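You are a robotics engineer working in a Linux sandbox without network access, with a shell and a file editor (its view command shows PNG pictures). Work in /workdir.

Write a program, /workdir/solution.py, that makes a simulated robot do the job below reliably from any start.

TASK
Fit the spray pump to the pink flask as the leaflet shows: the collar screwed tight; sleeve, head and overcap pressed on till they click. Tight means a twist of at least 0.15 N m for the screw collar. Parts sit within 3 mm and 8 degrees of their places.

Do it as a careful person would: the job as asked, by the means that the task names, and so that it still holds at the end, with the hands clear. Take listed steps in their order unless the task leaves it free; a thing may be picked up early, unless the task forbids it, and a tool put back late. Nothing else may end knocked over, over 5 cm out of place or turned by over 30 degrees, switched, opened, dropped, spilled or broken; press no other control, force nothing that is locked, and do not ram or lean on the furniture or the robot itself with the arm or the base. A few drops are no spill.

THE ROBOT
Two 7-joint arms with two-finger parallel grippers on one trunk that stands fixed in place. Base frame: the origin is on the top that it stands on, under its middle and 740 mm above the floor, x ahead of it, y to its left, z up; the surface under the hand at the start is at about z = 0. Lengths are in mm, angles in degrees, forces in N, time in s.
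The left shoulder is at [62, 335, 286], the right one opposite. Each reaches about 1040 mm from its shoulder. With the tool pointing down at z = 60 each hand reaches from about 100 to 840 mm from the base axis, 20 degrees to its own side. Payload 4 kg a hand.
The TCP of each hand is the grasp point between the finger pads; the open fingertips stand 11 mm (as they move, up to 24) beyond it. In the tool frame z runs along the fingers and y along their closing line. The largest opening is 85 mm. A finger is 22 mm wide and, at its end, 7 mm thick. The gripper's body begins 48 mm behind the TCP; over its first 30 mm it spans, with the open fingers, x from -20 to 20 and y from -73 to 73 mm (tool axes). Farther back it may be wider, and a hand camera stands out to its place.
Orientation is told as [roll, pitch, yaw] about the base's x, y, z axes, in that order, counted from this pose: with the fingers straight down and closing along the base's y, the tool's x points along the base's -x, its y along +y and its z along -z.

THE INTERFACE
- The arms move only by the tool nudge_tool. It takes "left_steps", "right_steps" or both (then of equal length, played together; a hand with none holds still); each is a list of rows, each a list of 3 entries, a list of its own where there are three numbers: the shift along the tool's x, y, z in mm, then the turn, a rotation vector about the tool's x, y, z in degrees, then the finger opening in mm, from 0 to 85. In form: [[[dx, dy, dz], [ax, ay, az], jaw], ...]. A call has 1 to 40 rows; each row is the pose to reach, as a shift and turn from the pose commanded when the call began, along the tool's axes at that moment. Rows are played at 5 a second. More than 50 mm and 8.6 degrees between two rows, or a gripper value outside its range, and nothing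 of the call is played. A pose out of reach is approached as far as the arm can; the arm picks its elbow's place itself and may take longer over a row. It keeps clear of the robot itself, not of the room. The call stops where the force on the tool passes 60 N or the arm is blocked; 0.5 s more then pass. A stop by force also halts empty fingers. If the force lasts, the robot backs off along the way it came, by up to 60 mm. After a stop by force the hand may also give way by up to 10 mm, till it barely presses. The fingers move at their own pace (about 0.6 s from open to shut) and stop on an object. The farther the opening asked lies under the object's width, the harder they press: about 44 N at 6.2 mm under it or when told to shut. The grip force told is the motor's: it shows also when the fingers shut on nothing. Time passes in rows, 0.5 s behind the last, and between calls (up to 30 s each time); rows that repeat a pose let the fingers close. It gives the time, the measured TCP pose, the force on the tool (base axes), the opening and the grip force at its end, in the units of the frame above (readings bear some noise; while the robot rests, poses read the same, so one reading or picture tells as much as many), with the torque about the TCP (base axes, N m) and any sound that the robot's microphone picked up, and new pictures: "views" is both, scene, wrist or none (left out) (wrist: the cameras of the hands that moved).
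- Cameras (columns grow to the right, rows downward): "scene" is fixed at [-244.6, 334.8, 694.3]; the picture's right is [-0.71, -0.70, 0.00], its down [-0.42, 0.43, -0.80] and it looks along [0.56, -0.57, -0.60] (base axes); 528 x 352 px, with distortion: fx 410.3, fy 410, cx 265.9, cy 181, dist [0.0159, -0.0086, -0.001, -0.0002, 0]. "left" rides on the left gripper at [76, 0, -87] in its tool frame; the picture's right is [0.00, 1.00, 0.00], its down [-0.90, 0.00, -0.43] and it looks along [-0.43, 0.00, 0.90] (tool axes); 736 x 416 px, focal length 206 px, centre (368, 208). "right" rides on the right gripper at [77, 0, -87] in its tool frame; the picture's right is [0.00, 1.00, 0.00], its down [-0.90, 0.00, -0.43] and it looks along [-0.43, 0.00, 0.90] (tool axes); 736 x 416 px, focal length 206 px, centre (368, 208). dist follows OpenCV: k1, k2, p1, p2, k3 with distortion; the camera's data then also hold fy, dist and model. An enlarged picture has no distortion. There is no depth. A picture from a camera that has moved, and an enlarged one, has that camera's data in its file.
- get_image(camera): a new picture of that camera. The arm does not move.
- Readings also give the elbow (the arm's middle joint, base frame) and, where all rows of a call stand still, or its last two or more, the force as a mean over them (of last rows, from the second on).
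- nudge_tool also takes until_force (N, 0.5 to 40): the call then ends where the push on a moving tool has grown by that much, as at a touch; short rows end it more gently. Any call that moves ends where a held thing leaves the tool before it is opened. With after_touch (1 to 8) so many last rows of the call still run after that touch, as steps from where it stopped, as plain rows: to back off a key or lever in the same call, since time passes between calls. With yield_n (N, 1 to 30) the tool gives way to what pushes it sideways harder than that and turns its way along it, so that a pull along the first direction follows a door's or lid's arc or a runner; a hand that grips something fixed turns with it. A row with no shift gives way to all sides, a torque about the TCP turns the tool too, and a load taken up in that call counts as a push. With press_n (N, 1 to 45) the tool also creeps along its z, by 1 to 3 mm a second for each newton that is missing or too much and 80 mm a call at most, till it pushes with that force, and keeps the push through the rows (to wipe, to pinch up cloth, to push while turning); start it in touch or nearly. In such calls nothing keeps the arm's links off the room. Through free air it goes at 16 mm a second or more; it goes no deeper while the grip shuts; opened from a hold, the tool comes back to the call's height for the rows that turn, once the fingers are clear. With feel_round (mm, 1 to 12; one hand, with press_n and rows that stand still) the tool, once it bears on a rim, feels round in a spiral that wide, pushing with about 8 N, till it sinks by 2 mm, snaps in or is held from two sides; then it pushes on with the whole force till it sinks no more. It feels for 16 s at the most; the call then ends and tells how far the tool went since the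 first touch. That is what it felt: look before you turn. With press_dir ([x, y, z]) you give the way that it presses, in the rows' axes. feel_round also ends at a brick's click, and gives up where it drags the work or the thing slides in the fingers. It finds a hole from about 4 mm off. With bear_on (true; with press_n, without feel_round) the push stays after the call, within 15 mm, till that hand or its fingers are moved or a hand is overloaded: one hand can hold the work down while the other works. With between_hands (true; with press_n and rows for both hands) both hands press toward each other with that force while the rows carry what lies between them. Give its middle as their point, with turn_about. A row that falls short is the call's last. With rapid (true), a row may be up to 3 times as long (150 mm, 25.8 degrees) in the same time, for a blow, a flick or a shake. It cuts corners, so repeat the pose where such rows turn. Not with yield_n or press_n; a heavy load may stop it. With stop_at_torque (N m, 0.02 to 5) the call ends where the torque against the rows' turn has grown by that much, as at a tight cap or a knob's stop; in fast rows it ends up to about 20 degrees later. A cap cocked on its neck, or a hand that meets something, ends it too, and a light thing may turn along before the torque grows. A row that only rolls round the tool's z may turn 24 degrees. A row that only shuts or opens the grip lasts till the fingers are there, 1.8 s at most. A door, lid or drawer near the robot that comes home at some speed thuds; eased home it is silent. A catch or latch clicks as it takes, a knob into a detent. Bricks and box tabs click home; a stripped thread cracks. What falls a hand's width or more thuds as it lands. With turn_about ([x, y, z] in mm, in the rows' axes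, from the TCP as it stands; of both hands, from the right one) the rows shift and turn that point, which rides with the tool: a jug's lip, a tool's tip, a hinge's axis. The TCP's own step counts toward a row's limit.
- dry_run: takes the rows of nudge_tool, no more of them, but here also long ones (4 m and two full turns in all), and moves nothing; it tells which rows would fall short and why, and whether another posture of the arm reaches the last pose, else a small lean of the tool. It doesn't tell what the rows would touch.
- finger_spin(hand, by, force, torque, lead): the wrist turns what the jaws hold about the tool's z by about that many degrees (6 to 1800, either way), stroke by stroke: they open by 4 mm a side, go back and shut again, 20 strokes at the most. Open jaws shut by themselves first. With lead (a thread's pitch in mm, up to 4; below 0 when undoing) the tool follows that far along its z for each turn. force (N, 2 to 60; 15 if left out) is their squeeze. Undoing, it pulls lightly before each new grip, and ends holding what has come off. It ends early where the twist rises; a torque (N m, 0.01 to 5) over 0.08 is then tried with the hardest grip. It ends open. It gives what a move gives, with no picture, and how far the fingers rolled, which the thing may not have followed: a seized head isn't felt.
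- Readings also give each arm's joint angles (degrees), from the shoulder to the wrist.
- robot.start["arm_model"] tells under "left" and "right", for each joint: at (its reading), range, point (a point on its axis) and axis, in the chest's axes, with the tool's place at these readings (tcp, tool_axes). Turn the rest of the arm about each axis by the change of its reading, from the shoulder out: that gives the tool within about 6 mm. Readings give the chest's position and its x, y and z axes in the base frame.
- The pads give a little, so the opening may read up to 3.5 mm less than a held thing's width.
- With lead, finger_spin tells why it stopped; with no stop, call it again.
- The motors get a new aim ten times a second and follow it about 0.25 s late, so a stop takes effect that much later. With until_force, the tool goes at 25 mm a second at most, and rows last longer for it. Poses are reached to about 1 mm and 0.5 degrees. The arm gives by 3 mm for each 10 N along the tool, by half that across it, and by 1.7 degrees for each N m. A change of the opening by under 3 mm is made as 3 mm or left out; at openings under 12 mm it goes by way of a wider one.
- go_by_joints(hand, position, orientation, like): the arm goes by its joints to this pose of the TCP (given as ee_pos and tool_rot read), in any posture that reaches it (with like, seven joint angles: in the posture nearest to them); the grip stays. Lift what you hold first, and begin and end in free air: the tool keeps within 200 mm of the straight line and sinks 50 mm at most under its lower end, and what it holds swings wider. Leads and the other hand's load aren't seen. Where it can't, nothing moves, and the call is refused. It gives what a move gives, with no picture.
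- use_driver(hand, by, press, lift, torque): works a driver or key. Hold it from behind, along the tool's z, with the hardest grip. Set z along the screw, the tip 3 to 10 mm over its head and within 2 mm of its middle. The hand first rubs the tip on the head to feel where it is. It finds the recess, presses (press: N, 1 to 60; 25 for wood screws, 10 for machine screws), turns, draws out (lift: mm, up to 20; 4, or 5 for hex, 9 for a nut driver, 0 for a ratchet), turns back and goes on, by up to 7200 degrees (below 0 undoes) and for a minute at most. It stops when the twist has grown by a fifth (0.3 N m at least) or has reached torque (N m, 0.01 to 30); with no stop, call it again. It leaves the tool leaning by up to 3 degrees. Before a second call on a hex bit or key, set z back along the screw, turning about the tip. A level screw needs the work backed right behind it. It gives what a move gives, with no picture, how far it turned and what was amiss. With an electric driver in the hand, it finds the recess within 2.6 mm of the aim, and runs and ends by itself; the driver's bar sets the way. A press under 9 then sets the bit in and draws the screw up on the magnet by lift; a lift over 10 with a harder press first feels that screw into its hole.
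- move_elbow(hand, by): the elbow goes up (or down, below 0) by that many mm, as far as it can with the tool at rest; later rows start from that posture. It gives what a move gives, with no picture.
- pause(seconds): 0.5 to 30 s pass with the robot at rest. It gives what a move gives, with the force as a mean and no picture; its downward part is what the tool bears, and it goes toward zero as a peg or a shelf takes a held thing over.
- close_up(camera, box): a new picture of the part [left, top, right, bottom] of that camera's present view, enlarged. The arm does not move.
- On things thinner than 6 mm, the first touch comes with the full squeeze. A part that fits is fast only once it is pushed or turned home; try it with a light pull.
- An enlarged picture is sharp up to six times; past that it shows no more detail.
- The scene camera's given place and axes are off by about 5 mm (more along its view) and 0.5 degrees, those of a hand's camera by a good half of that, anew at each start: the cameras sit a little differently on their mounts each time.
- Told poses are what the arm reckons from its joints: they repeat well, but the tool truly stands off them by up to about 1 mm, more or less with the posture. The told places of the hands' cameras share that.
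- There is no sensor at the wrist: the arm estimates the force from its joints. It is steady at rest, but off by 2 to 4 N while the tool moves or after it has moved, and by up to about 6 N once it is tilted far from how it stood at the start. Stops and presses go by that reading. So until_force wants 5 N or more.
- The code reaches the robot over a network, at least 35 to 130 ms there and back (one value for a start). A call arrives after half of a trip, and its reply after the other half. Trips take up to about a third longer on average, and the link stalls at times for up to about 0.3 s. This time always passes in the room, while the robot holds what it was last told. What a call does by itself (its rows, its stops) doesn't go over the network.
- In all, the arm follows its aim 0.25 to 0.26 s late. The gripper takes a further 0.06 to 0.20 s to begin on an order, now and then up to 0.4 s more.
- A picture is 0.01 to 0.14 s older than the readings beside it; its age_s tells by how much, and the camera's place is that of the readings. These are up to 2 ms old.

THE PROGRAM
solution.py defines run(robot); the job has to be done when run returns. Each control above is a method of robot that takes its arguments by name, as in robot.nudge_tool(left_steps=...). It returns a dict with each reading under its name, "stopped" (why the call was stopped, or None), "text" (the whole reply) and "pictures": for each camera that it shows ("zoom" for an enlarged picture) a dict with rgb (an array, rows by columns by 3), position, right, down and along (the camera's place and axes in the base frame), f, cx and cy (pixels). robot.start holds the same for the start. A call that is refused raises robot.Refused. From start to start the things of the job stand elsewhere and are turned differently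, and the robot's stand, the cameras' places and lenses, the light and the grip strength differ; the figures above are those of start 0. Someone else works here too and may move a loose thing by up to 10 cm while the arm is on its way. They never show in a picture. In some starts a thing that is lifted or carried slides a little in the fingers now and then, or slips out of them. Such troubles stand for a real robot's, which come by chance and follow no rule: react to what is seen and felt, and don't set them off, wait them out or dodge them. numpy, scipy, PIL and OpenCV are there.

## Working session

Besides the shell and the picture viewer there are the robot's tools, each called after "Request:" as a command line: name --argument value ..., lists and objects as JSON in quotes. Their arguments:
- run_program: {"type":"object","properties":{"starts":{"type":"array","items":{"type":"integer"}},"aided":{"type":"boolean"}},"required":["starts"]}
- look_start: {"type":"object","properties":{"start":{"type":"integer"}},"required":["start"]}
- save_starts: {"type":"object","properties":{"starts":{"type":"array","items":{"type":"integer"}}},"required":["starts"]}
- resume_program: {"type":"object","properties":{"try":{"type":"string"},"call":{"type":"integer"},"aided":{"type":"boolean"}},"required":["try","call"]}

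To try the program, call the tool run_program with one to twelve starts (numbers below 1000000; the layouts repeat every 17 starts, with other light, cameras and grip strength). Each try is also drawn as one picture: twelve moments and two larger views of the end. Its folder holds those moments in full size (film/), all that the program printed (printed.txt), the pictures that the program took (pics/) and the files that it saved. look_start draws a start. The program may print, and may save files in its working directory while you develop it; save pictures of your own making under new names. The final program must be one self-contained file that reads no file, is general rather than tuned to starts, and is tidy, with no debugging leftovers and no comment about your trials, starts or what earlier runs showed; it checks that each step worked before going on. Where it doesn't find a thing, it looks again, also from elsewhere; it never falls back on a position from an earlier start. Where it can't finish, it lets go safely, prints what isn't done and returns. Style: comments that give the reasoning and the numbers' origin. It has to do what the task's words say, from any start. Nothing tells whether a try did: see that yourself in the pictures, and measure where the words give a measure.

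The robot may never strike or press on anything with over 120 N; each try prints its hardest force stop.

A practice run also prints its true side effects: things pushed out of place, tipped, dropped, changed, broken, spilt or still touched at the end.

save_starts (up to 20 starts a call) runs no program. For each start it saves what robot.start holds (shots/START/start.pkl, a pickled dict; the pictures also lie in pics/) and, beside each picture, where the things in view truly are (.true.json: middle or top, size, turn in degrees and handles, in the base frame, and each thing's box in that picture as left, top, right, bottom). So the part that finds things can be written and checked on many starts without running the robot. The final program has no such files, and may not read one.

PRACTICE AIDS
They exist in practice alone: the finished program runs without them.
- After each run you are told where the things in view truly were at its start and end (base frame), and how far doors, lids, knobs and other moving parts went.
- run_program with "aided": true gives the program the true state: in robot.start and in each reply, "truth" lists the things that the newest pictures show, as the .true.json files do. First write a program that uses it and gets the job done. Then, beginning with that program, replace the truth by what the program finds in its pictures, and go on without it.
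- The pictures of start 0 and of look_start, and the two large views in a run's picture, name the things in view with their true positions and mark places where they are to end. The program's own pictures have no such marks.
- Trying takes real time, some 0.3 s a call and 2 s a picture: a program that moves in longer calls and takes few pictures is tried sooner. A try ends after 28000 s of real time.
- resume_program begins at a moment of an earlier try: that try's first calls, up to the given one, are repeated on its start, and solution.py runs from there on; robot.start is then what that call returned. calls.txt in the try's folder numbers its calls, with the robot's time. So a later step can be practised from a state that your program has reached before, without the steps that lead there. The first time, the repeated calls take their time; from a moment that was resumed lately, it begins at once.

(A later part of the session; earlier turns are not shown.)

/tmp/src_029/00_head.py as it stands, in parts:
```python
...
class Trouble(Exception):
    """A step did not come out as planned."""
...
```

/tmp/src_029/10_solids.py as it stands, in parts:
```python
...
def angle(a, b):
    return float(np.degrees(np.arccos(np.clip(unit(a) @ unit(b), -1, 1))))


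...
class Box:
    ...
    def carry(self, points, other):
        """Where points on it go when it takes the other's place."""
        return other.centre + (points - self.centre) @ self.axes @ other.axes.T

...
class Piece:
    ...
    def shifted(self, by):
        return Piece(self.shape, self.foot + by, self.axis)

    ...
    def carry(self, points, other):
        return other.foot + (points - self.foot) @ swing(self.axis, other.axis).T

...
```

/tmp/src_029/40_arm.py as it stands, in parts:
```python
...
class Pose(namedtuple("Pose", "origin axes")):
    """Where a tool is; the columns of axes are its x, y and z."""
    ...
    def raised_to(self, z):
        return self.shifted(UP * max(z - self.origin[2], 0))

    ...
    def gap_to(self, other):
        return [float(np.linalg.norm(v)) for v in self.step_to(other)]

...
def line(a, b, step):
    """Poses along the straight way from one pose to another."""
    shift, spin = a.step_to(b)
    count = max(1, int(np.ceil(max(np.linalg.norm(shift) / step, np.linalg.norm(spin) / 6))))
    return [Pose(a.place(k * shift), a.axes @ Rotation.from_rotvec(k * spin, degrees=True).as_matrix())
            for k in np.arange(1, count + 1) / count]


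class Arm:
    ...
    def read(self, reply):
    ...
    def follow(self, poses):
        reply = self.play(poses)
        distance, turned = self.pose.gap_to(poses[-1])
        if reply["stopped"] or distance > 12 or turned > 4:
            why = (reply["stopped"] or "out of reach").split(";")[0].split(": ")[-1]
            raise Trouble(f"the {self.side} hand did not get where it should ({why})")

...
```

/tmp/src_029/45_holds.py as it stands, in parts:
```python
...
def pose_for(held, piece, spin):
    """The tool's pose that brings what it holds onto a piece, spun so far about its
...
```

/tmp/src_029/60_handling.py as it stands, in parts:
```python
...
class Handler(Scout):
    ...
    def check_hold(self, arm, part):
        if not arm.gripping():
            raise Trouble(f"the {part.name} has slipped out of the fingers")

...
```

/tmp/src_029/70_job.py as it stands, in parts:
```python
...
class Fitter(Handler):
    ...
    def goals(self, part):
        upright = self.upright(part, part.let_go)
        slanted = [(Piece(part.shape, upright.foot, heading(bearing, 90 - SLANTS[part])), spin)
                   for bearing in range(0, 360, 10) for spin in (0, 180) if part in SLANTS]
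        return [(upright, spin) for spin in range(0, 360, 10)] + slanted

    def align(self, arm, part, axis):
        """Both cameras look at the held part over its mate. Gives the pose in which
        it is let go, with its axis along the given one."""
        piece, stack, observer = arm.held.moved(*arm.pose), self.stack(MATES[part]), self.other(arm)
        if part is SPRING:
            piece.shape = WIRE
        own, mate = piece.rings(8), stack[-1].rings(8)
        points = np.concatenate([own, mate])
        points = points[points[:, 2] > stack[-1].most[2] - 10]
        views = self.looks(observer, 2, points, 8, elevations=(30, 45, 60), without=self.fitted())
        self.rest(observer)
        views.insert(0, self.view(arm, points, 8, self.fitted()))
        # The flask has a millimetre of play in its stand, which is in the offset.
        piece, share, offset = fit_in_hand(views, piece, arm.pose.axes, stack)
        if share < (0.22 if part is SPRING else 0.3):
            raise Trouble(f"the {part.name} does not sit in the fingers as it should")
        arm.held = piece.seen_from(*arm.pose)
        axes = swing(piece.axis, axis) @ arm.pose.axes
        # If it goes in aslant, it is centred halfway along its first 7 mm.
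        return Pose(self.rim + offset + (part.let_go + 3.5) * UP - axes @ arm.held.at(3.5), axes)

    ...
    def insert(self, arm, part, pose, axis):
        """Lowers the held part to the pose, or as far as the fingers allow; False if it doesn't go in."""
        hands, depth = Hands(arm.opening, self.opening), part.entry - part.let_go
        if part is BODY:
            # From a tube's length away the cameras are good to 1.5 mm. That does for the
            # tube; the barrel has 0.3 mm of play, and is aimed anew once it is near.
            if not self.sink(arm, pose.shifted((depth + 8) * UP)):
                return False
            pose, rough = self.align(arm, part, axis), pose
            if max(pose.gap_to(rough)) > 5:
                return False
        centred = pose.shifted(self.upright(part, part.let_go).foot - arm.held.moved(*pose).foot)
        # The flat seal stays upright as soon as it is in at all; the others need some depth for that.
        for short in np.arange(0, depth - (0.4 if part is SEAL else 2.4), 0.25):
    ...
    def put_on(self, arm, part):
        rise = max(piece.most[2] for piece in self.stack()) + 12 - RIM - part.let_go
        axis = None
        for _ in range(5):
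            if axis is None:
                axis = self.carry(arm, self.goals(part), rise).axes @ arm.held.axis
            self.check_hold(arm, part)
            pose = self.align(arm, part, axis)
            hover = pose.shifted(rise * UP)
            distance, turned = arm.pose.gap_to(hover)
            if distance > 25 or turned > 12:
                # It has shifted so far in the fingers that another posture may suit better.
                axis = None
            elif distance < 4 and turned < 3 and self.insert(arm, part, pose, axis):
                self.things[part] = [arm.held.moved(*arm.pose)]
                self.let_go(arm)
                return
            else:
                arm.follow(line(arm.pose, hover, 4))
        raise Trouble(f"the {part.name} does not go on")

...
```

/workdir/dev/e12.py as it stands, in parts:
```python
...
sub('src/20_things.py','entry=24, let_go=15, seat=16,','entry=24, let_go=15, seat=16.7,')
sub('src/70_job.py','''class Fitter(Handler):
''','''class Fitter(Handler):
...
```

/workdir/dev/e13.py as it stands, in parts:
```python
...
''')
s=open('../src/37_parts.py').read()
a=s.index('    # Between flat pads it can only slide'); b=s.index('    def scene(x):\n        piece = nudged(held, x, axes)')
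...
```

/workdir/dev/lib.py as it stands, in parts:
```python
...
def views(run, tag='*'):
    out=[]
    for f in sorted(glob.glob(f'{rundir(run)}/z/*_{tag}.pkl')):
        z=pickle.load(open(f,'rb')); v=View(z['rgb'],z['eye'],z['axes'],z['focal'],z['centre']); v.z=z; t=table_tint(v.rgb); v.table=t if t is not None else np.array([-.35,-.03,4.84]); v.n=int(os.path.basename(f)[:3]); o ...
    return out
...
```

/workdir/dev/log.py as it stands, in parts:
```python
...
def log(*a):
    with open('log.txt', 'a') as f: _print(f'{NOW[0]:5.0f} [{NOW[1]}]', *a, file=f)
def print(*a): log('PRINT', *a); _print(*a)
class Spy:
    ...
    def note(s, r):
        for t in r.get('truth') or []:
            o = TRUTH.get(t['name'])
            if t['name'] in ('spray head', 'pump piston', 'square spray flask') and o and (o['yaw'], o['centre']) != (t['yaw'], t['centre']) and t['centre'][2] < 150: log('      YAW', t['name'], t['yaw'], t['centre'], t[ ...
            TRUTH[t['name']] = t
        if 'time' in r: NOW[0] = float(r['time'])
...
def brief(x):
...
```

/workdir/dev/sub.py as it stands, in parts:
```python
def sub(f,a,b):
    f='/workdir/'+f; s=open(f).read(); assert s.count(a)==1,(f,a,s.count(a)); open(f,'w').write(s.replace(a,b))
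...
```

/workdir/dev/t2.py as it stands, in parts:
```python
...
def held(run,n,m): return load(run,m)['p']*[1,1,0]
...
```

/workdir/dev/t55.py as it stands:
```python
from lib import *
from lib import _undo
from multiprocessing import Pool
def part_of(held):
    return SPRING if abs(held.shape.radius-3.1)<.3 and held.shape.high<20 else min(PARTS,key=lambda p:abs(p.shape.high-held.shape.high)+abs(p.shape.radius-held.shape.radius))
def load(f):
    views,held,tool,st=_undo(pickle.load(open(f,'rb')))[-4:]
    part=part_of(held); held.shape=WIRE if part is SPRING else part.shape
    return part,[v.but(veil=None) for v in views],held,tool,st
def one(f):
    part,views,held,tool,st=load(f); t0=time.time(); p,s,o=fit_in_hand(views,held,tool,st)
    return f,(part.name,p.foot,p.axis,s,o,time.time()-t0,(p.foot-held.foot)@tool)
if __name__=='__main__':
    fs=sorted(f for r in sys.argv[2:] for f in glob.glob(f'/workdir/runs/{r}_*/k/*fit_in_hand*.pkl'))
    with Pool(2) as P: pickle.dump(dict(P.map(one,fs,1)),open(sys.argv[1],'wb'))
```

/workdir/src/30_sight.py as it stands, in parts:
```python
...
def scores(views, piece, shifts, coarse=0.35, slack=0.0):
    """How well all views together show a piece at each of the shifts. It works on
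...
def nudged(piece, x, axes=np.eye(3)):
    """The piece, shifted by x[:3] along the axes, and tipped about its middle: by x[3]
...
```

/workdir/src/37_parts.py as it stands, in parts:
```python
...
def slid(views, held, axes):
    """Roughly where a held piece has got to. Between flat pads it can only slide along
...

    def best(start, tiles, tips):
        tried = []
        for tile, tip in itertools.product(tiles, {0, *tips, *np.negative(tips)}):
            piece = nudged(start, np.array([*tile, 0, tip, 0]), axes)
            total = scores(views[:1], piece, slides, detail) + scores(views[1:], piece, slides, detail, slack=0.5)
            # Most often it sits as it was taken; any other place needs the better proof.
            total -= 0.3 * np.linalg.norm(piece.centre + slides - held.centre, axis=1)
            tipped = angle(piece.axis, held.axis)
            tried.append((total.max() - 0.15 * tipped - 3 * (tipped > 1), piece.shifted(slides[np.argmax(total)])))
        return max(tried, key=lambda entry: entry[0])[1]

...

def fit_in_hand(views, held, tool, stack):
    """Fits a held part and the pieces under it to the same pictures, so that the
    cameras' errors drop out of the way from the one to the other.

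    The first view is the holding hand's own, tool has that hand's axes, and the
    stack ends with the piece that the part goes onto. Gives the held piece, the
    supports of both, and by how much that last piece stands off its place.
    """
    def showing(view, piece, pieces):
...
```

```bash
cd /workdir && cat > solution.py <<'E'
import numpy as np, time
from scipy.spatial.transform import Rotation
def run(robot):
    last=[robot.get_image(camera='scene')]; last[0]=robot.pause(seconds=.5)
    def st():
        r=last[0]; T={t['name']:t for t in r.get('truth') or []}
        h=T.get('spray head') or T.get('pump piston'); return (f"{h['centre'][:2]} t{h['tilt']} y{h['yaw']}" if h else '-')+f" F{r['right_force'][2]}"
    def go(*dz, xy=(0,0), jaw=10):
        last[0]=robot.nudge_tool(right_steps=[[[*xy,z],[0,0,0],jaw] for z in dz]); return last[0]
    def to(p,jaw,n=8):
        r=last[0]; A=Rotation.from_euler('xyz',r['right_tool_rot'],degrees=True).as_matrix()@np.diag([-1,1,-1]); d=A.T@(np.array(p)-r['right_ee_pos'])
        last[0]=robot.nudge_tool(right_steps=[[(d*min(k/n,1)).tolist(),[0,0,0],jaw] for k in range(1,n+3)])
    print(st())
    to([350.66,-49.43,199],33.2,2); to([350.66,-49.43,170],33.2); to([350.66,-49.43,154],33.2,14); go(0,0,0,jaw=47); go(-5,-10,-15,-30,-45,jaw=47); go(0,0,0)
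    rng=np.random.default_rng(0)
    for k in range(10):
        c=np.array([351.1,-50])+rng.uniform(-1,1,2); to([*c,174],10,4)
        for i in range(14):
            r=go(2.4,2.4,xy=rng.uniform(-.6,.6,2))
            if 'snap' in str(r.get('heard')) or (k and r['right_force'][2]>21): break
        a=st(); f=r['right_force'][2]
        go(-f*.3,-f*.3); b=st(); go(-5,-10,-15,-30,-45,-45,-45)
        print(k,a,'|',b,'|',st())
E
cd dev; python3 - <<'E'
import pickle, numpy as np
np.set_printoptions(precision=2,suppress=True)
N=pickle.load(open('new.pkl','rb')); R=pickle.load(open('refs.pkl','rb'))
for name in ['seal','pump body','spring','piston','collar','sleeve','head','overcap']:
    fs=[f for f in N if N[f][0]==name]
    d=np.array([np.linalg.norm((N[f][1]-N[f][4]-R[f][1]+R[f][4])[:2]) for f in fs]); s=np.array([N[f][3] for f in fs]); so=np.array([R[f][3] for f in fs])
    print(name,len(fs),'dxy',np.percentile(d,[50,90,100]),'share',np.percentile(s[:,0],[0,10,50]),'old',np.percentile(so,[0,10,50]),'mate',np.sort(s[:,1])[:5],'t',round(np.mean([N[f][5] for f in fs]),1))
    for f,x in zip(fs,d):
        if x>.8 or N[f][3][1]<.35: print('     ',f[14:-16],round(x,1),np.array(N[f][3]),round(R[f][3],2),N[f][6])
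E
```

```text
seal 28 dxy [0.   0.03 0.06] share [0.61 0.61 0.66] old [0.61 0.61 0.66] mate [0.52 0.52 0.53 0.54 0.54] t 2.6
pump body 59 dxy [0.   0.33 4.49] share [0.38 0.49 0.71] old [0.41 0.5  0.71] mate [0.65 0.65 0.65 0.68 0.68] t 4.7
      028_start34/k/0225 1.2 [0.45 0.69] 0.45 [ 0.12 -2.2  -0.1 ]
      028_start37/k/0248 1.4 [0.49 0.68] 0.67 [-0.75  1.56 -0.08]
      028_start37/k/0274 4.5 [0.38 0.74] 0.41 [-11.16   1.49  -2.88]
spring 29 dxy [0.09 0.54 2.04] share [0.27 0.28 0.3 ] old [0.26 0.28 0.31] mate [0.62 0.65 0.68 0.74 0.75] t 6.1
      028_start36/k/0413 0.9 [0.29 0.81] 0.27 [-0.05 -0.25 -0.9 ]
      030_start57/k/0273 2.0 [0.29 0.77] 0.29 [-0.    0.24 -0.73]
piston 34 dxy [0.04 0.67 8.97] share [0.29 0.5  0.59] old [0.17 0.46 0.58] mate [0.07 0.11 0.12 0.15 0.57] t 2.2
      030_start57/k/0333 9.0 [0.49 0.6 ] 0.32 [-1.27 -0.71  9.59]
      030_start57/k/0344 0.8 [0.42 0.15] 0.5 [ 2.86 -0.75 -2.91]
      030_start57/k/0551 2.4 [0.29 0.07] 0.17 [-9.61  1.77 -2.91]
      030_start57/k/0623 0.4 [0.52 0.11] 0.56 [0.78 0.94 1.49]
      030_start57/k/0633 0.2 [0.57 0.12] 0.57 [-1.22  0.55  0.06]
collar 27 dxy [0.   0.02 0.21] share [0.49 0.65 0.71] old [0.49 0.65 0.71] mate [0.58 0.6  0.61 0.61 0.62] t 2.9
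sleeve 27 dxy [0.   0.   0.01] share [0.72 0.74 0.76] old [0.72 0.74 0.76] mate [0.66 0.66 0.66 0.67 0.67] t 3.5
head 28 dxy [0.01 0.04 0.17] share [0.52 0.55 0.6 ] old [0.52 0.55 0.6 ] mate [0.32 0.38 0.51 0.51 0.55] t 2.8
      029_start44/k/0521 0.0 [0.68 0.32] 0.68 [ 0.75 -0.04 -0.52]
overcap 28 dxy [0.   0.04 0.3 ] share [0.69 0.71 0.74] old [0.52 0.7  0.74] mate [0.67 0.69 0.69 0.69 0.69] t 4.0
```

Request:
resume_program --try "030_start43" --call 709 --aided true

```text
start 43: the program ran to its end; ended at 1141 s after 108 calls; force stops 0; side effects: none; picture: runs/034_start43/film.png
truly, at the start (base frame, mm): neck seal middle [394.0, 169.0, 5.0], turned 45.0 degrees; pump body middle [260.0, 244.0, 54.0], turned -92.0 degrees; pump spring middle [251.0, -157.0, 9.0], turned -150.0 degrees; pump piston middle [256.0, 106.0, 30.0], turned -92.0 degrees; screw collar middle [413.0, -335.0, 13.0], turned 45.0 degrees; collar sleeve middle [255.0, 10.0, 11.0], turned 48.0 degrees; spray head middle [312.0, 45.0, 7.0], turned -94.0 degrees; spray overcap middle [357.0, -141.0, 21.0], turned -50.0 degrees; leaflet middle [562.0, -12.0, 133.0], turned -83.0 degrees; square spray flask middle [350.0, -50.0, 58.0], turned -90.0 degrees; pump holder middle [258.0, 176.0, 41.0], turned -92.0 degrees; closure holder middle [314.0, -246.0, 9.0], turned -88.0 degrees
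truly, at the end (base frame, mm): neck seal middle [351.0, -50.0, 105.0], turned 6.0 degrees; pump spring middle [350.0, -50.0, 95.0], turned -114.0 degrees; pump piston middle [350.0, -50.0, 118.0], turned -99.0 degrees; screw collar middle [351.0, -49.0, 107.0], turned -105.0 degrees; collar sleeve middle [351.0, -49.0, 106.0], turned 26.0 degrees; spray head middle [350.0, -50.0, 132.0], turned -89.0 degrees; spray overcap middle [351.0, -49.0, 124.0], turned -53.0 degrees; square spray flask middle [351.0, -49.0, 58.0], turned -90.0 degrees; leaflet middle [562.0, -12.0, 133.0], turned -83.0 degrees; closure holder middle [314.0, -246.0, 9.0], turned -88.0 degrees; pump holder middle [258.0, 175.0, 41.0], turned -92.0 degrees
[349.0, -50.0] t0 y-88.0 F-0.5
0 [351.0, -49.0] t1 y-89.0 F24.3 | [350.0, -50.0] t0 y-89.0 F8.6 | [350.0, -50.0] t0 y-89.0 F-2.8
1 [351.0, -50.0] t0 y-89.0 F22.5 | [351.0, -50.0] t0 y-89.0 F10.6 | [350.0, -50.0] t0 y-89.0 F-2.2
2 [350.0, -50.0] t0 y-89.0 F22.5 | [350.0, -50.0] t0 y-89.0 F10.6 | [350.0, -50.0] t0 y-89.0 F-1.5
3 [350.0, -50.0] t0 y-89.0 F22.6 | [350.0, -50.0] t0 y-89.0 F10.6 | [350.0, -50.0] t0 y-89.0 F-0.8
4 [351.0, -50.0] t0 y-89.0 F24.7 | [351.0, -50.0] t0 y-89.0 F10.4 | [350.0, -50.0] t0 y-89.0 F-3.4
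5 [350.0, -50.0] t0 y-89.0 F24.0 | [350.0, -50.0] t0 y-89.0 F10.3 | [350.0, -50.0] t0 y-89.0 F-0.5
6 [350.0, -50.0] t0 y-89.0 F21.1 | [350.0, -50.0] t0 y-89.0 F9.1 | [350.0, -50.0] t0 y-89.0 F-3.0
7 [350.0, -50.0] t0 y-89.0 F22.9 | [350.0, -50.0] t0 y-89.0 F8.8 | [350.0, -50.0] t0 y-89.0 F-3.0
8 [350.0, -50.0] t0 y-89.0 F24.2 | [350.0, -50.0] t0 y-89.0 F10.6 | [350.0, -50.0] t0 y-89.0 F-2.6
9 [350.0, -50.0] t0 y-89.0 F23.0 | [350.0, -50.0] t0 y-89.0 F10.9 | [350.0, -50.0] t0 y-89.0 F-2.1
```

```bash
cd /workdir/dev; cat > e14.py <<'E'
from sub import *
s=open('../src/37_parts.py').read()
a=s.index('    def best(start, tiles, tips):'); b=s.index('def fit_in_hand')
s=s[:a]+'''    def best(start, *moves):
        tried = []
        for move in itertools.product(*moves):
            piece = nudged(start, np.array(move), axes)
            total = scores(views[:1], piece, slides, detail) + scores(views[1:], piece, slides, detail, slack=0.5)
            # Most often it sits as it was taken; any other place needs the better proof.
            total -= 0.3 * np.linalg.norm(piece.centre + slides - held.centre, axis=1)
            tipped = angle(piece.axis, held.axis)
            tried.append((total.max() - 0.15 * tipped - 3 * (tipped > 1.5), piece.shifted(slides[np.argmax(total)])))
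        return max(tried, key=lambda entry: entry[0])[1]

    rough = best(held, range(-15, 16, 5), range(-10, 11, 5), [0], (0, 5, -5, 12, -12, 21, -21, 32, -32), [0])
    # The pads give enough for a degree the other way, which tells on the long tube.
    return best(rough, [0], [0], [0], np.arange(-6, 7, 1.5), (0, 1, -1))


'''+s[b:]
open('../src/37_parts.py','w').write(s)
sub('src/70_job.py','''        piece, share, offset = fit_in_hand(views, piece, arm.pose.axes, stack)
        if share < (0.22 if part is SPRING else 0.3):
''','''        piece, (share, under), offset = fit_in_hand(views, piece, arm.pose.axes, stack)
        if under < CHANCE:
            raise Trouble(f"what the {part.name} goes onto is not in its place")
        if share < (0.22 if part is SPRING else 0.3):
''')
sub('src/70_job.py','''        for _ in range(5):
            if axis is None:
                axis = self.carry(arm, self.goals(part), rise).axes @ arm.held.axis
            self.check_hold(arm, part)
            pose = self.align(arm, part, axis)
            hover = pose.shifted(rise * UP)
            distance, turned = arm.pose.gap_to(hover)
            if distance > 25 or turned > 12:
''','''        for _ in range(7):
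            if axis is None:
                axis = self.carry(arm, self.goals(part), rise).axes @ arm.held.axis
            self.check_hold(arm, part)
            before = arm.held
            pose = self.align(arm, part, axis)
            hover = pose.shifted(rise * UP)
            distance, turned = arm.pose.gap_to(hover)
            if np.linalg.norm(arm.held.foot - before.foot) > 3:
                # It has slid. The hand goes no lower till a second look has borne that out.
                arm.follow(line(arm.pose, Pose(arm.pose.raised_to(hover.origin[2]).origin, arm.pose.axes), 4))
            elif distance > 25 or turned > 12:
''')
E
python3 e14.py; cat > t56.py <<'E'
from t55 import *
N=pickle.load(open('new.pkl','rb')); R=pickle.load(open('refs.pkl','rb'))
fs=[f for f in N if N[f][0]=='pump body']
with Pool(2) as P: M=dict(P.map(one,fs,1))
s=np.array([[R[f][3],N[f][3][0],M[f][3][0]] for f in fs]); print(s.mean(0), np.percentile(s,10,axis=0))
for f,x in zip(fs,s):
    if np.ptp(x)>.06: print(f[14:-16],x,N[f][6],M[f][6])
E
export OMP_NUM_THREADS=1 OPENBLAS_NUM_THREADS=1; python3 t56.py
```

```text
[0.68 0.69 0.7 ] [0.5  0.49 0.65]
028_start34/k/0225 [0.45 0.45 0.52] [ 0.12 -2.2  -0.1 ] [ 0.9  -3.62  0.01]
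028_start34/k/0240 [0.43 0.44 0.53] [-2.72 -0.93 -0.66] [-1.16 -3.62 -0.86]
028_start36/k/0214 [0.59 0.62 0.72] [ 0.27  1.39 -4.34] [ 0.85  1.85 -3.7 ]
028_start36/k/0273 [0.55 0.74 0.74] [-2.44 -0.81 -3.96] [-2.44 -0.81 -3.96]
028_start37/k/0248 [0.67 0.49 0.71] [-0.75  1.56 -0.08] [-0.25  3.39 -0.27]
028_start37/k/0274 [0.41 0.38 0.48] [-11.16   1.49  -2.88] [-4.84  2.99 -2.95]
028_start37/k/0284 [0.46 0.46 0.69] [ 4.34  0.84 -0.03] [ 2.81  3.2  -0.43]
029_start52/k/0198 [0.58 0.71 0.71] [ 1.61 -0.87 -0.09] [ 1.61 -0.87 -0.04]
029_start58/k/0200 [0.7  0.69 0.63] [4.45 0.1  2.89] [4.2  0.11 2.54]
029_start58/k/0229 [0.57 0.67 0.67] [ 0.28 -0.72 -0.55] [ 0.28 -0.72 -0.55]
030_start43/k/0265 [0.5  0.69 0.69] [-1.43 -0.42 -1.45] [-1.39 -0.41 -1.47]
```

```bash
cd /workdir/dev && cat > e15.py <<'E'
from sub import *
sub('src/37_parts.py','''    # The pads give enough for a degree the other way, which tells on the long tube.
    return best(rough, [0], [0], [0], np.arange(-6, 7, 1.5), (0, 1, -1))''','''    # The pump body, held by its thin flange, also hangs up to 3 degrees askew the other way.
    return best(rough, [0], [0], [0], np.arange(-6, 7, 1.5), range(-3, 4))''')
sub('src/70_job.py','''                arm.follow(line(arm.pose, Pose(arm.pose.raised_to(hover.origin[2]).origin, arm.pose.axes), 4))
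''','''                arm.follow(line(arm.pose, arm.pose.raised_to(hover.origin[2]).shifted(4 * UP), 4))
''')
sub('src/70_job.py','''                # It has slid. The hand goes no lower till a second look has borne that out.''','''                # It has slid. The hand only rises till a second look has borne that out.''')
sub('src/70_job.py','''            # From a tube's length away the cameras are good to 1.5 mm. That does for the
            # tube; the barrel has 0.3 mm of play, and is aimed anew once it is near.''','''            # From a tube's length away the aim may be a millimetre off. That does for the
            # tube; the barrel has 0.3 mm of play, and is aimed anew once it is near.''')
E
python3 e15.py; cat > inject.py <<'E'

# ---- DEV: grips higher than it believes, as after a slide
_take = Fitter.take
RNG = np.random.default_rng()
def take(s, part, grasp):
    most = {SPRING: 5, PISTON: 9.5, HEAD: 6.5, COLLAR: 9, SLEEVE: 9, OVERCAP: 12, SEAL: 1.5}.get(part, 0)
    pose = pose_for(grasp.hold.held, grasp.piece, grasp.spin)
    if grasp.piece.tilt > 5 or pose.tilt > 35 or RNG.random() < .25 or part in TAKEN: most = 0
    TAKEN.add(part)
    d = pose.axes.T @ -UP * most * RNG.uniform(.55, 1)
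    _take(s, part, grasp._replace(hold=grasp.hold._replace(held=grasp.hold.held.shifted(d))))
    log('INJECT', part.name, d, brief(grasp.arm.held))
    grasp.arm.held = grasp.arm.held.shifted(-d)
TAKEN = set()
Fitter.take = take
E
cd ..; sed -i "s/(o\['yaw'\], o\['centre'\]) != (t\['yaw'\], t\['centre'\])/(o['yaw'], o['centre'], o['tilt']) != (t['yaw'], t['centre'], t['tilt'])/" dev/log.py; dev/build.sh dev/log.py dev/inject.py
```

```text
2414 solution.py
```

Request:
run_program --starts '[57,43,60,61,62,63,64,65,66,67,68,70]' --aided true

```text
start 57: the program ran to its end; ended at 1217 s after 776 calls; force stops 0; side effects: none; picture: runs/035_start57/film.png
truly, at the start (base frame, mm): neck seal middle [217.0, -10.0, 5.0], turned -89.0 degrees; pump body middle [116.0, 53.0, 54.0], turned -77.0 degrees; pump spring middle [194.0, 120.0, 9.0], turned -30.0 degrees; pump piston middle [146.0, -82.0, 30.0], turned -77.0 degrees; screw collar middle [188.0, -206.0, 13.0], turned 122.0 degrees; collar sleeve middle [163.0, -273.0, 11.0], turned 159.0 degrees; spray head middle [328.0, 13.0, 7.0], turned 14.0 degrees; spray overcap middle [323.0, -350.0, 21.0], turned -151.0 degrees; leaflet middle [490.0, -6.0, 133.0], turned -85.0 degrees; closure holder middle [240.0, -320.0, 9.0], turned -90.0 degrees; square spray flask middle [250.0, -100.0, 58.0], turned -90.0 degrees; pump holder middle [131.0, -14.0, 41.0], turned -77.0 degrees
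truly, at the end (base frame, mm): collar sleeve middle [250.0, -100.0, 106.0], turned -179.0 degrees; spray head middle [249.0, -100.0, 132.0], turned -93.0 degrees; spray overcap middle [250.0, -100.0, 124.0], turned -95.0 degrees

start 43: the program ran to its end; ended at 1255 s after 853 calls; force stops 0; side effects: none; picture: runs/035_start43/film.png
truly, at the start (base frame, mm): neck seal middle [394.0, 169.0, 5.0], turned 45.0 degrees; pump body middle [260.0, 244.0, 54.0], turned -92.0 degrees; pump spring middle [251.0, -157.0, 9.0], turned -150.0 degrees; pump piston middle [256.0, 106.0, 30.0], turned -92.0 degrees; screw collar middle [413.0, -335.0, 13.0], turned 45.0 degrees; collar sleeve middle [255.0, 10.0, 11.0], turned 48.0 degrees; spray head middle [312.0, 45.0, 7.0], turned -94.0 degrees; spray overcap middle [357.0, -141.0, 21.0], turned -50.0 degrees; leaflet middle [562.0, -12.0, 133.0], turned -83.0 degrees; square spray flask middle [350.0, -50.0, 58.0], turned -90.0 degrees; pump holder middle [258.0, 176.0, 41.0], turned -92.0 degrees; closure holder middle [314.0, -246.0, 9.0], turned -88.0 degrees
truly, at the end (base frame, mm): neck seal middle [350.0, -50.0, 105.0], turned 17.0 degrees; pump spring middle [349.0, -50.0, 95.0], turned -119.0 degrees; pump piston middle [349.0, -50.0, 118.0], turned -97.0 degrees; screw collar middle [350.0, -50.0, 107.0], turned -104.0 degrees; collar sleeve middle [350.0, -50.0, 106.0], turned 27.0 degrees; spray head middle [350.0, -50.0, 133.0], turned -89.0 degrees; spray overcap middle [350.0, -50.0, 124.0], turned -52.0 degrees; closure holder middle [314.0, -246.0, 9.0], turned -88.0 degrees; pump holder middle [258.0, 176.0, 41.0], turned -92.0 degrees
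Trying again, as the fingers did not close on the seal.

start 60: the program ran to its end; ended at 1181 s after 765 calls; force stops 0; side effects: none; picture: runs/035_start60/film.png
truly, at the start (base frame, mm): neck seal middle [394.0, 169.0, 5.0], turned 45.0 degrees; pump body middle [261.0, 244.0, 54.0], turned -92.0 degrees; pump piston middle [256.0, 106.0, 30.0], turned -92.0 degrees; screw collar middle [413.0, -335.0, 13.0], turned 45.0 degrees; collar sleeve middle [255.0, 10.0, 11.0], turned 48.0 degrees; spray head middle [312.0, 45.0, 7.0], turned -94.0 degrees; spray overcap middle [357.0, -141.0, 21.0], turned -50.0 degrees; leaflet middle [562.0, -12.0, 133.0], turned -83.0 degrees; square spray flask middle [350.0, -50.0, 58.0], turned -90.0 degrees; closure holder middle [314.0, -246.0, 9.0], turned -88.0 degrees; pump holder middle [258.0, 176.0, 41.0], turned -92.0 degrees
truly, at the end (base frame, mm): neck seal middle [350.0, -50.0, 105.0], turned 26.0 degrees; screw collar middle [350.0, -50.0, 107.0], turned -104.0 degrees; collar sleeve middle [350.0, -50.0, 106.0], turned 27.0 degrees; spray overcap middle [350.0, -50.0, 124.0], turned -52.0 degrees; closure holder middle [314.0, -246.0, 9.0], turned -88.0 degrees; pump holder middle [258.0, 176.0, 41.0], turned -92.0 degrees

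start 61: the program ran to its end; ended at 353 s after 212 calls; force stops 0; side effects: none; picture: runs/035_start61/film.png
truly, at the start (base frame, mm): neck seal middle [320.0, 74.0, 5.0], turned 131.0 degrees; pump body middle [317.0, 301.0, 54.0], turned -90.0 degrees; pump spring middle [287.0, -141.0, 9.0], turned 36.0 degrees; pump piston middle [318.0, 162.0, 30.0], turned -90.0 degrees; screw collar middle [322.0, -66.0, 13.0], turned -99.0 degrees; collar sleeve middle [418.0, 17.0, 11.0], turned -93.0 degrees; spray head middle [325.0, -259.0, 7.0], turned -173.0 degrees; spray overcap middle [345.0, -388.0, 21.0], turned -139.0 degrees; square spray flask middle [350.0, 0.0, 58.0], turned -90.0 degrees; leaflet middle [623.0, -72.0, 133.0], turned -87.0 degrees; closure holder middle [363.0, -217.0, 9.0], turned -93.0 degrees; pump holder middle [317.0, 232.0, 41.0], turned -90.0 degrees
truly, at the end (base frame, mm): 
Trying again, as the right hand did not get where it should (the held thing left the tool).
Trying again, as there is no way to take the seal.
Trying again, as there is no way to take the seal.
Trying again, as there is no way to take the seal.
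Trying again, as there is no way to take the seal.
Trying again, as there is no way to take the seal.
Trying again, as there is no way to take the seal.
Trying again, as there is no way to take the seal.
Stopped, as the seal does not go home. Not fitted: seal, pump body, spring, piston, collar, sleeve, head, overcap.

start 62: the program ran to its end; ended at 2190 s after 1353 calls; force stops 0; side effects: none; picture: runs/035_start62/film.png
truly, at the start (base frame, mm): neck seal middle [337.0, 322.0, 5.0], turned 33.0 degrees; pump body middle [218.0, 333.0, 54.0], turned -111.0 degrees; pump spring middle [387.0, 58.0, 9.0], turned 91.0 degrees; pump piston middle [169.0, 204.0, 30.0], turned -111.0 degrees; screw collar middle [233.0, 81.0, 13.0], turned 3.0 degrees; collar sleeve middle [203.0, -192.0, 11.0], turned -81.0 degrees; spray head middle [327.0, -9.0, 6.0], turned -90.0 degrees; spray overcap middle [381.0, -181.0, 21.0], turned 74.0 degrees; square spray flask middle [300.0, 50.0, 58.0], turned -90.0 degrees; leaflet middle [559.0, 26.0, 133.0], turned -98.0 degrees; pump holder middle [194.0, 269.0, 41.0], turned -111.0 degrees; closure holder middle [250.0, -194.0, 9.0], turned -115.0 degrees
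truly, at the end (base frame, mm): neck seal middle [300.0, 50.0, 105.0], turned 30.0 degrees; pump spring middle [301.0, 49.0, 95.0], turned 56.0 degrees; screw collar middle [300.0, 51.0, 107.0], turned -150.0 degrees; collar sleeve middle [300.0, 51.0, 106.0], turned -97.0 degrees; spray overcap middle [300.0, 51.0, 124.0], turned 155.0 degrees
Trying again, as the left hand did not get where it should (the held thing left the tool).
Trying again, as the overcap does not go on.
Trying again, as the overcap does not go on.
Trying again, as the overcap does not go on.
Trying again, as the overcap does not go on.

start 63: the program ran to its end; ended at 1288 s after 831 calls; force stops 0; side effects: none; picture: runs/035_start63/film.png
truly, at the start (base frame, mm): neck seal middle [423.0, 7.0, 5.0], turned -148.0 degrees; pump body middle [394.0, 350.0, 54.0], turned -127.0 degrees; pump spring middle [251.0, -23.0, 9.0], turned -84.0 degrees; pump piston middle [310.0, 240.0, 30.0], turned -127.0 degrees; screw collar middle [337.0, -254.0, 14.0], turned 105.0 degrees; collar sleeve middle [416.0, 56.0, 11.0], turned -68.0 degrees; spray head middle [252.0, -264.0, 7.0], turned 161.0 degrees; spray overcap middle [356.0, -54.0, 18.0], turned -6.0 degrees; leaflet middle [615.0, 20.0, 133.0], turned -83.0 degrees; closure holder middle [367.0, -184.0, 9.0], turned -70.0 degrees; square spray flask middle [350.0, 50.0, 58.0], turned -90.0 degrees
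truly, at the end (base frame, mm): neck seal middle [351.0, 49.0, 105.0], turned -141.0 degrees; pump body middle [351.0, 49.0, 66.0], turned 178.0 degrees; pump piston middle [351.0, 49.0, 118.0], turned -71.0 degrees; screw collar middle [350.0, 50.0, 107.0], turned 112.0 degrees; collar sleeve middle [350.0, 50.0, 106.0], turned -73.0 degrees; spray head middle [351.0, 50.0, 132.0], turned -91.0 degrees; spray overcap middle [350.0, 50.0, 124.0], turned -90.0 degrees; pump holder middle [352.0, 296.0, 41.0], turned -127.0 degrees; closure holder middle [367.0, -184.0, 9.0], turned -70.0 degrees
Trying again, as what the head goes onto is not in its place.
Trying again, as what the head goes onto is not in its place.

start 64: the program ran to its end; ended at 1159 s after 734 calls; force stops 0; side effects: none; picture: runs/035_start64/film.png
truly, at the start (base frame, mm): neck seal middle [375.0, 268.0, 5.0], turned 45.0 degrees; pump body middle [232.0, 328.0, 54.0], turned -91.0 degrees; pump spring middle [192.0, 95.0, 9.0], turned 156.0 degrees; pump piston middle [230.0, 189.0, 30.0], turned -91.0 degrees; screw collar middle [193.0, -175.0, 13.0], turned 24.0 degrees; collar sleeve middle [353.0, 61.0, 11.0], turned -102.0 degrees; spray head middle [362.0, 133.0, 7.0], turned -85.0 degrees; spray overcap middle [315.0, -336.0, 21.0], turned 155.0 degrees; leaflet middle [514.0, -77.0, 133.0], turned -96.0 degrees; square spray flask middle [300.0, 50.0, 58.0], turned -90.0 degrees; closure holder middle [290.0, -170.0, 9.0], turned -90.0 degrees; pump holder middle [231.0, 259.0, 41.0], turned -91.0 degrees
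truly, at the end (base frame, mm): neck seal middle [300.0, 51.0, 105.0], turned 9.0 degrees; collar sleeve middle [300.0, 50.0, 106.0], turned 129.0 degrees; spray head middle [301.0, 51.0, 132.0], turned -91.0 degrees; spray overcap middle [300.0, 50.0, 124.0], turned -133.0 degrees; leaflet middle [514.0, -77.0, 133.0], turned -96.0 degrees; pump holder middle [231.0, 259.0, 41.0], turned -91.0 degrees

start 65: the program ran to its end; ended at 1189 s after 763 calls; force stops 0; side effects: none; picture: runs/035_start65/film.png
truly, at the start (base frame, mm): neck seal middle [410.0, 323.0, 5.0], turned -106.0 degrees; pump body middle [308.0, 314.0, 54.0], turned -76.0 degrees; pump piston middle [341.0, 179.0, 30.0], turned -76.0 degrees; screw collar middle [288.0, 111.0, 13.0], turned 103.0 degrees; collar sleeve middle [278.0, -239.0, 11.0], turned 123.0 degrees; spray head middle [429.0, 13.0, 7.0], turned -92.0 degrees; spray overcap middle [340.0, -116.0, 19.0], turned 104.0 degrees; square spray flask middle [350.0, 50.0, 58.0], turned -90.0 degrees; leaflet middle [556.0, 148.0, 133.0], turned -88.0 degrees; closure holder middle [436.0, -188.0, 9.0], turned -71.0 degrees; pump holder middle [324.0, 247.0, 41.0], turned -76.0 degrees
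truly, at the end (base frame, mm): neck seal middle [350.0, 50.0, 105.0], turned -122.0 degrees; pump body middle [350.0, 50.0, 66.0], turned -131.0 degrees; pump piston middle [351.0, 50.0, 118.0], turned 164.0 degrees; screw collar middle [350.0, 50.0, 107.0], turned -128.0 degrees; collar sleeve middle [350.0, 50.0, 106.0], turned 159.0 degrees; spray head middle [351.0, 50.0, 132.0], turned -90.0 degrees; spray overcap middle [350.0, 50.0, 124.0], turned -137.0 degrees; leaflet middle [556.0, 148.0, 133.0], turned -88.0 degrees; pump holder middle [324.0, 247.0, 41.0], turned -76.0 degrees; closure holder middle [436.0, -188.0, 9.0], turned -71.0 degrees
Trying again, as the sleeve has been moved.

start 66: the program ran to its end; ended at 1152 s after 778 calls; force stops 0; side effects: none; picture: runs/035_start66/film.png
truly, at the start (base frame, mm): neck seal middle [432.0, 383.0, 5.0], turned 70.0 degrees; pump body middle [296.0, 365.0, 54.0], turned -70.0 degrees; pump spring middle [436.0, 237.0, 9.0], turned 131.0 degrees; pump piston middle [343.0, 235.0, 30.0], turned -70.0 degrees; screw collar middle [440.0, 154.0, 13.0], turned 18.0 degrees; collar sleeve middle [425.0, -33.0, 11.0], turned -165.0 degrees; spray head middle [354.0, -264.0, 7.0], turned 128.0 degrees; spray overcap middle [267.0, -255.0, 21.0], turned 144.0 degrees; square spray flask middle [350.0, 100.0, 58.0], turned -90.0 degrees; pump holder middle [319.0, 300.0, 41.0], turned -70.0 degrees; leaflet middle [591.0, 79.0, 133.0], turned -93.0 degrees; closure holder middle [340.0, -120.0, 9.0], turned -90.0 degrees
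truly, at the end (base frame, mm): neck seal middle [350.0, 100.0, 105.0], turned 24.0 degrees; pump spring middle [350.0, 100.0, 95.0], turned 100.0 degrees; pump piston middle [350.0, 100.0, 118.0], turned 6.0 degrees; screw collar middle [350.0, 100.0, 107.0], turned 176.0 degrees; collar sleeve middle [350.0, 100.0, 106.0], turned -164.0 degrees; spray overcap middle [350.0, 100.0, 124.0], turned -173.0 degrees; pump holder middle [319.0, 300.0, 41.0], turned -70.0 degrees; leaflet middle [591.0, 79.0, 133.0], turned -93.0 degrees; square spray flask middle [350.0, 100.0, 58.0], turned -89.0 degrees

start 67: the program ran to its end; ended at 1120 s after 741 calls; force stops 0; side effects: none; picture: runs/035_start67/film.png
truly, at the start (base frame, mm): neck seal middle [215.0, 176.0, 5.0], turned -170.0 degrees; pump body middle [350.0, 322.0, 54.0], turned -104.0 degrees; pump spring middle [239.0, 371.0, 9.0], turned -75.0 degrees; pump piston middle [316.0, 188.0, 30.0], turned -104.0 degrees; screw collar middle [373.0, 19.0, 13.0], turned 64.0 degrees; collar sleeve middle [321.0, -115.0, 17.0], turned -20.0 degrees; spray overcap middle [240.0, -32.0, 21.0], turned -135.0 degrees; leaflet middle [577.0, 10.0, 133.0], turned -84.0 degrees; pump holder middle [333.0, 255.0, 41.0], turned -104.0 degrees; square spray flask middle [300.0, 50.0, 58.0], turned -90.0 degrees; closure holder middle [330.0, -204.0, 9.0], turned -113.0 degrees
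truly, at the end (base frame, mm): pump body middle [300.0, 49.0, 66.0], turned -158.0 degrees; pump spring middle [300.0, 50.0, 95.0], turned -108.0 degrees; pump piston middle [300.0, 49.0, 118.0], turned -80.0 degrees; screw collar middle [300.0, 50.0, 107.0], turned -125.0 degrees; collar sleeve middle [300.0, 50.0, 106.0], turned -80.0 degrees; spray overcap middle [300.0, 50.0, 124.0], turned -119.0 degrees; pump holder middle [333.0, 255.0, 41.0], turned -104.0 degrees; closure holder middle [330.0, -204.0, 9.0], turned -113.0 degrees

start 68: the program ran to its end; ended at 1147 s after 769 calls; force stops 0; side effects: none; picture: runs/035_start68/film.png
truly, at the start (base frame, mm): neck seal middle [237.0, 129.0, 5.0], turned 41.0 degrees; pump body middle [302.0, 201.0, 54.0], turned -82.0 degrees; pump spring middle [330.0, -210.0, 9.0], turned -87.0 degrees; screw collar middle [236.0, -340.0, 13.0], turned -33.0 degrees; collar sleeve middle [236.0, -462.0, 11.0], turned -110.0 degrees; spray head middle [201.0, 32.0, 7.0], turned -144.0 degrees; spray overcap middle [382.0, -177.0, 21.0], turned 67.0 degrees; leaflet middle [569.0, -54.0, 133.0], turned -88.0 degrees; closure holder middle [290.0, -320.0, 9.0], turned -90.0 degrees; square spray flask middle [300.0, -100.0, 58.0], turned -90.0 degrees; pump holder middle [311.0, 134.0, 41.0], turned -82.0 degrees
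truly, at the end (base frame, mm): neck seal middle [301.0, -99.0, 105.0], turned 2.0 degrees; pump body middle [301.0, -99.0, 66.0], turned -107.0 degrees; screw collar middle [300.0, -99.0, 107.0], turned -176.0 degrees; collar sleeve middle [300.0, -99.0, 106.0], turned -37.0 degrees; spray overcap middle [300.0, -99.0, 124.0], turned 84.0 degrees; closure holder middle [290.0, -320.0, 9.0], turned -90.0 degrees; pump holder middle [311.0, 134.0, 41.0], turned -82.0 degrees; leaflet middle [569.0, -54.0, 133.0], turned -88.0 degrees

start 70: the program ran to its end; ended at 1386 s after 858 calls; force stops 0; side effects: none; picture: runs/035_start70/film.png
truly, at the start (base frame, mm): neck seal middle [417.0, 214.0, 5.0], turned -134.0 degrees; pump body middle [303.0, 272.0, 54.0], turned -96.0 degrees; pump piston middle [287.0, 134.0, 30.0], turned -96.0 degrees; screw collar middle [262.0, 76.0, 13.0], turned -25.0 degrees; collar sleeve middle [408.0, -181.0, 11.0], turned -24.0 degrees; spray overcap middle [226.0, -154.0, 18.0], turned 169.0 degrees; leaflet middle [617.0, -108.0, 133.0], turned -104.0 degrees; square spray flask middle [350.0, -50.0, 58.0], turned -90.0 degrees; pump holder middle [295.0, 204.0, 41.0], turned -96.0 degrees; closure holder middle [213.0, -282.0, 9.0], turned -87.0 degrees
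truly, at the end (base frame, mm): neck seal middle [351.0, -51.0, 105.0], turned -165.0 degrees; pump body middle [350.0, -50.0, 66.0], turned -121.0 degrees; pump piston middle [351.0, -50.0, 118.0], turned -144.0 degrees; screw collar middle [350.0, -50.0, 107.0], turned 111.0 degrees; collar sleeve middle [350.0, -50.0, 106.0], turned -7.0 degrees; spray overcap middle [350.0, -50.0, 124.0], turned 168.0 degrees; pump holder middle [295.0, 204.0, 41.0], turned -96.0 degrees; leaflet middle [617.0, -108.0, 133.0], turned -104.0 degrees
Trying again, as the right hand did not get where it should (the held thing left the tool).
Trying again, as the left hand did not get where it should (the held thing left the tool).
```

```bash
cd /workdir; W=230 dev/L 035_start61 95 240 | head -50
```

```text
 112 [83] survey [4] -> None flask[350.24 -0.22 269.95] walls[347.64 1.16 270.04] leaflet[620.41 -74.15 272.05] pump holder[317.47 232.13 270.36] closure holder[362.16 -217.18 266.85]
 125 [91] examine seal [319.29 73.2 6 ] -> <[321.51 73.29 0 ] ax[-0 -0 1.]> T[320, 74, 5] tilt0 z[0, 10] 
 154 [108] take seal G(right held<[-1 -0 30.01] ax[0 0 -1.]> spin24 open32) -> None w21.4 ([320.5 75 67.1] t0.3 y114) T[320, 74, 42] tilt0 z[37, 47] 
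 154 [108] INJECT seal [-0 -0 1.32] <[-1.11 0.22 30 ] ax[0 -0.01 -1 ]>
 155 [110] ! nudge_tool heard: thud | stopped in row 5 (right hand): the held thing left the tool; the commanded pose is now the measured one
 155 [110] carry right [36] 15.50 RAISED Trouble('the right hand did not get where it should (the held thing left the tool)')
 155 [110] PRINT Trying again, as the right hand did not get where it should (the held thing left the tool).
 163 [114] withdraw -> None 
 170 [120] examine seal [322.6 70.6 10 ] -> None T[320, 74, 42] tilt0 z[37, 47] cpu3
 199 [146] survey -> None flask[351.34 0.08 270.18] walls[347.64 1.16 270.04] leaflet[620.41 -74.15 272.05] pump holder[317.63 232.34 270.46] closure holder[362.54 -217.38 266.98]
 214 [154] examine seal [159.1 2.05 6 ] -> <[156.62 1.04 10 ] ax[-0 0 -1.]> T[320, 74, 42] tilt0 z[37, 47] 
 214 [154] pick NONE seal False 4.5
 214 [154] pick NONE seal False 1
 214 [154] pick NONE seal True 1
 214 [154] PRINT Trying again, as there is no way to take the seal.
 231 [158] withdraw -> None 
 238 [164] examine seal [156.62 1.04 5 ] -> <[156.93 1.31 10 ] ax[0 0 -1.]> T[320, 74, 42] tilt0 z[37, 47] 
 238 [164] pick NONE seal False 4.5
 238 [164] pick NONE seal False 1
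 238 [164] pick NONE seal True 1
 238 [164] PRINT Trying again, as there is no way to take the seal.
```

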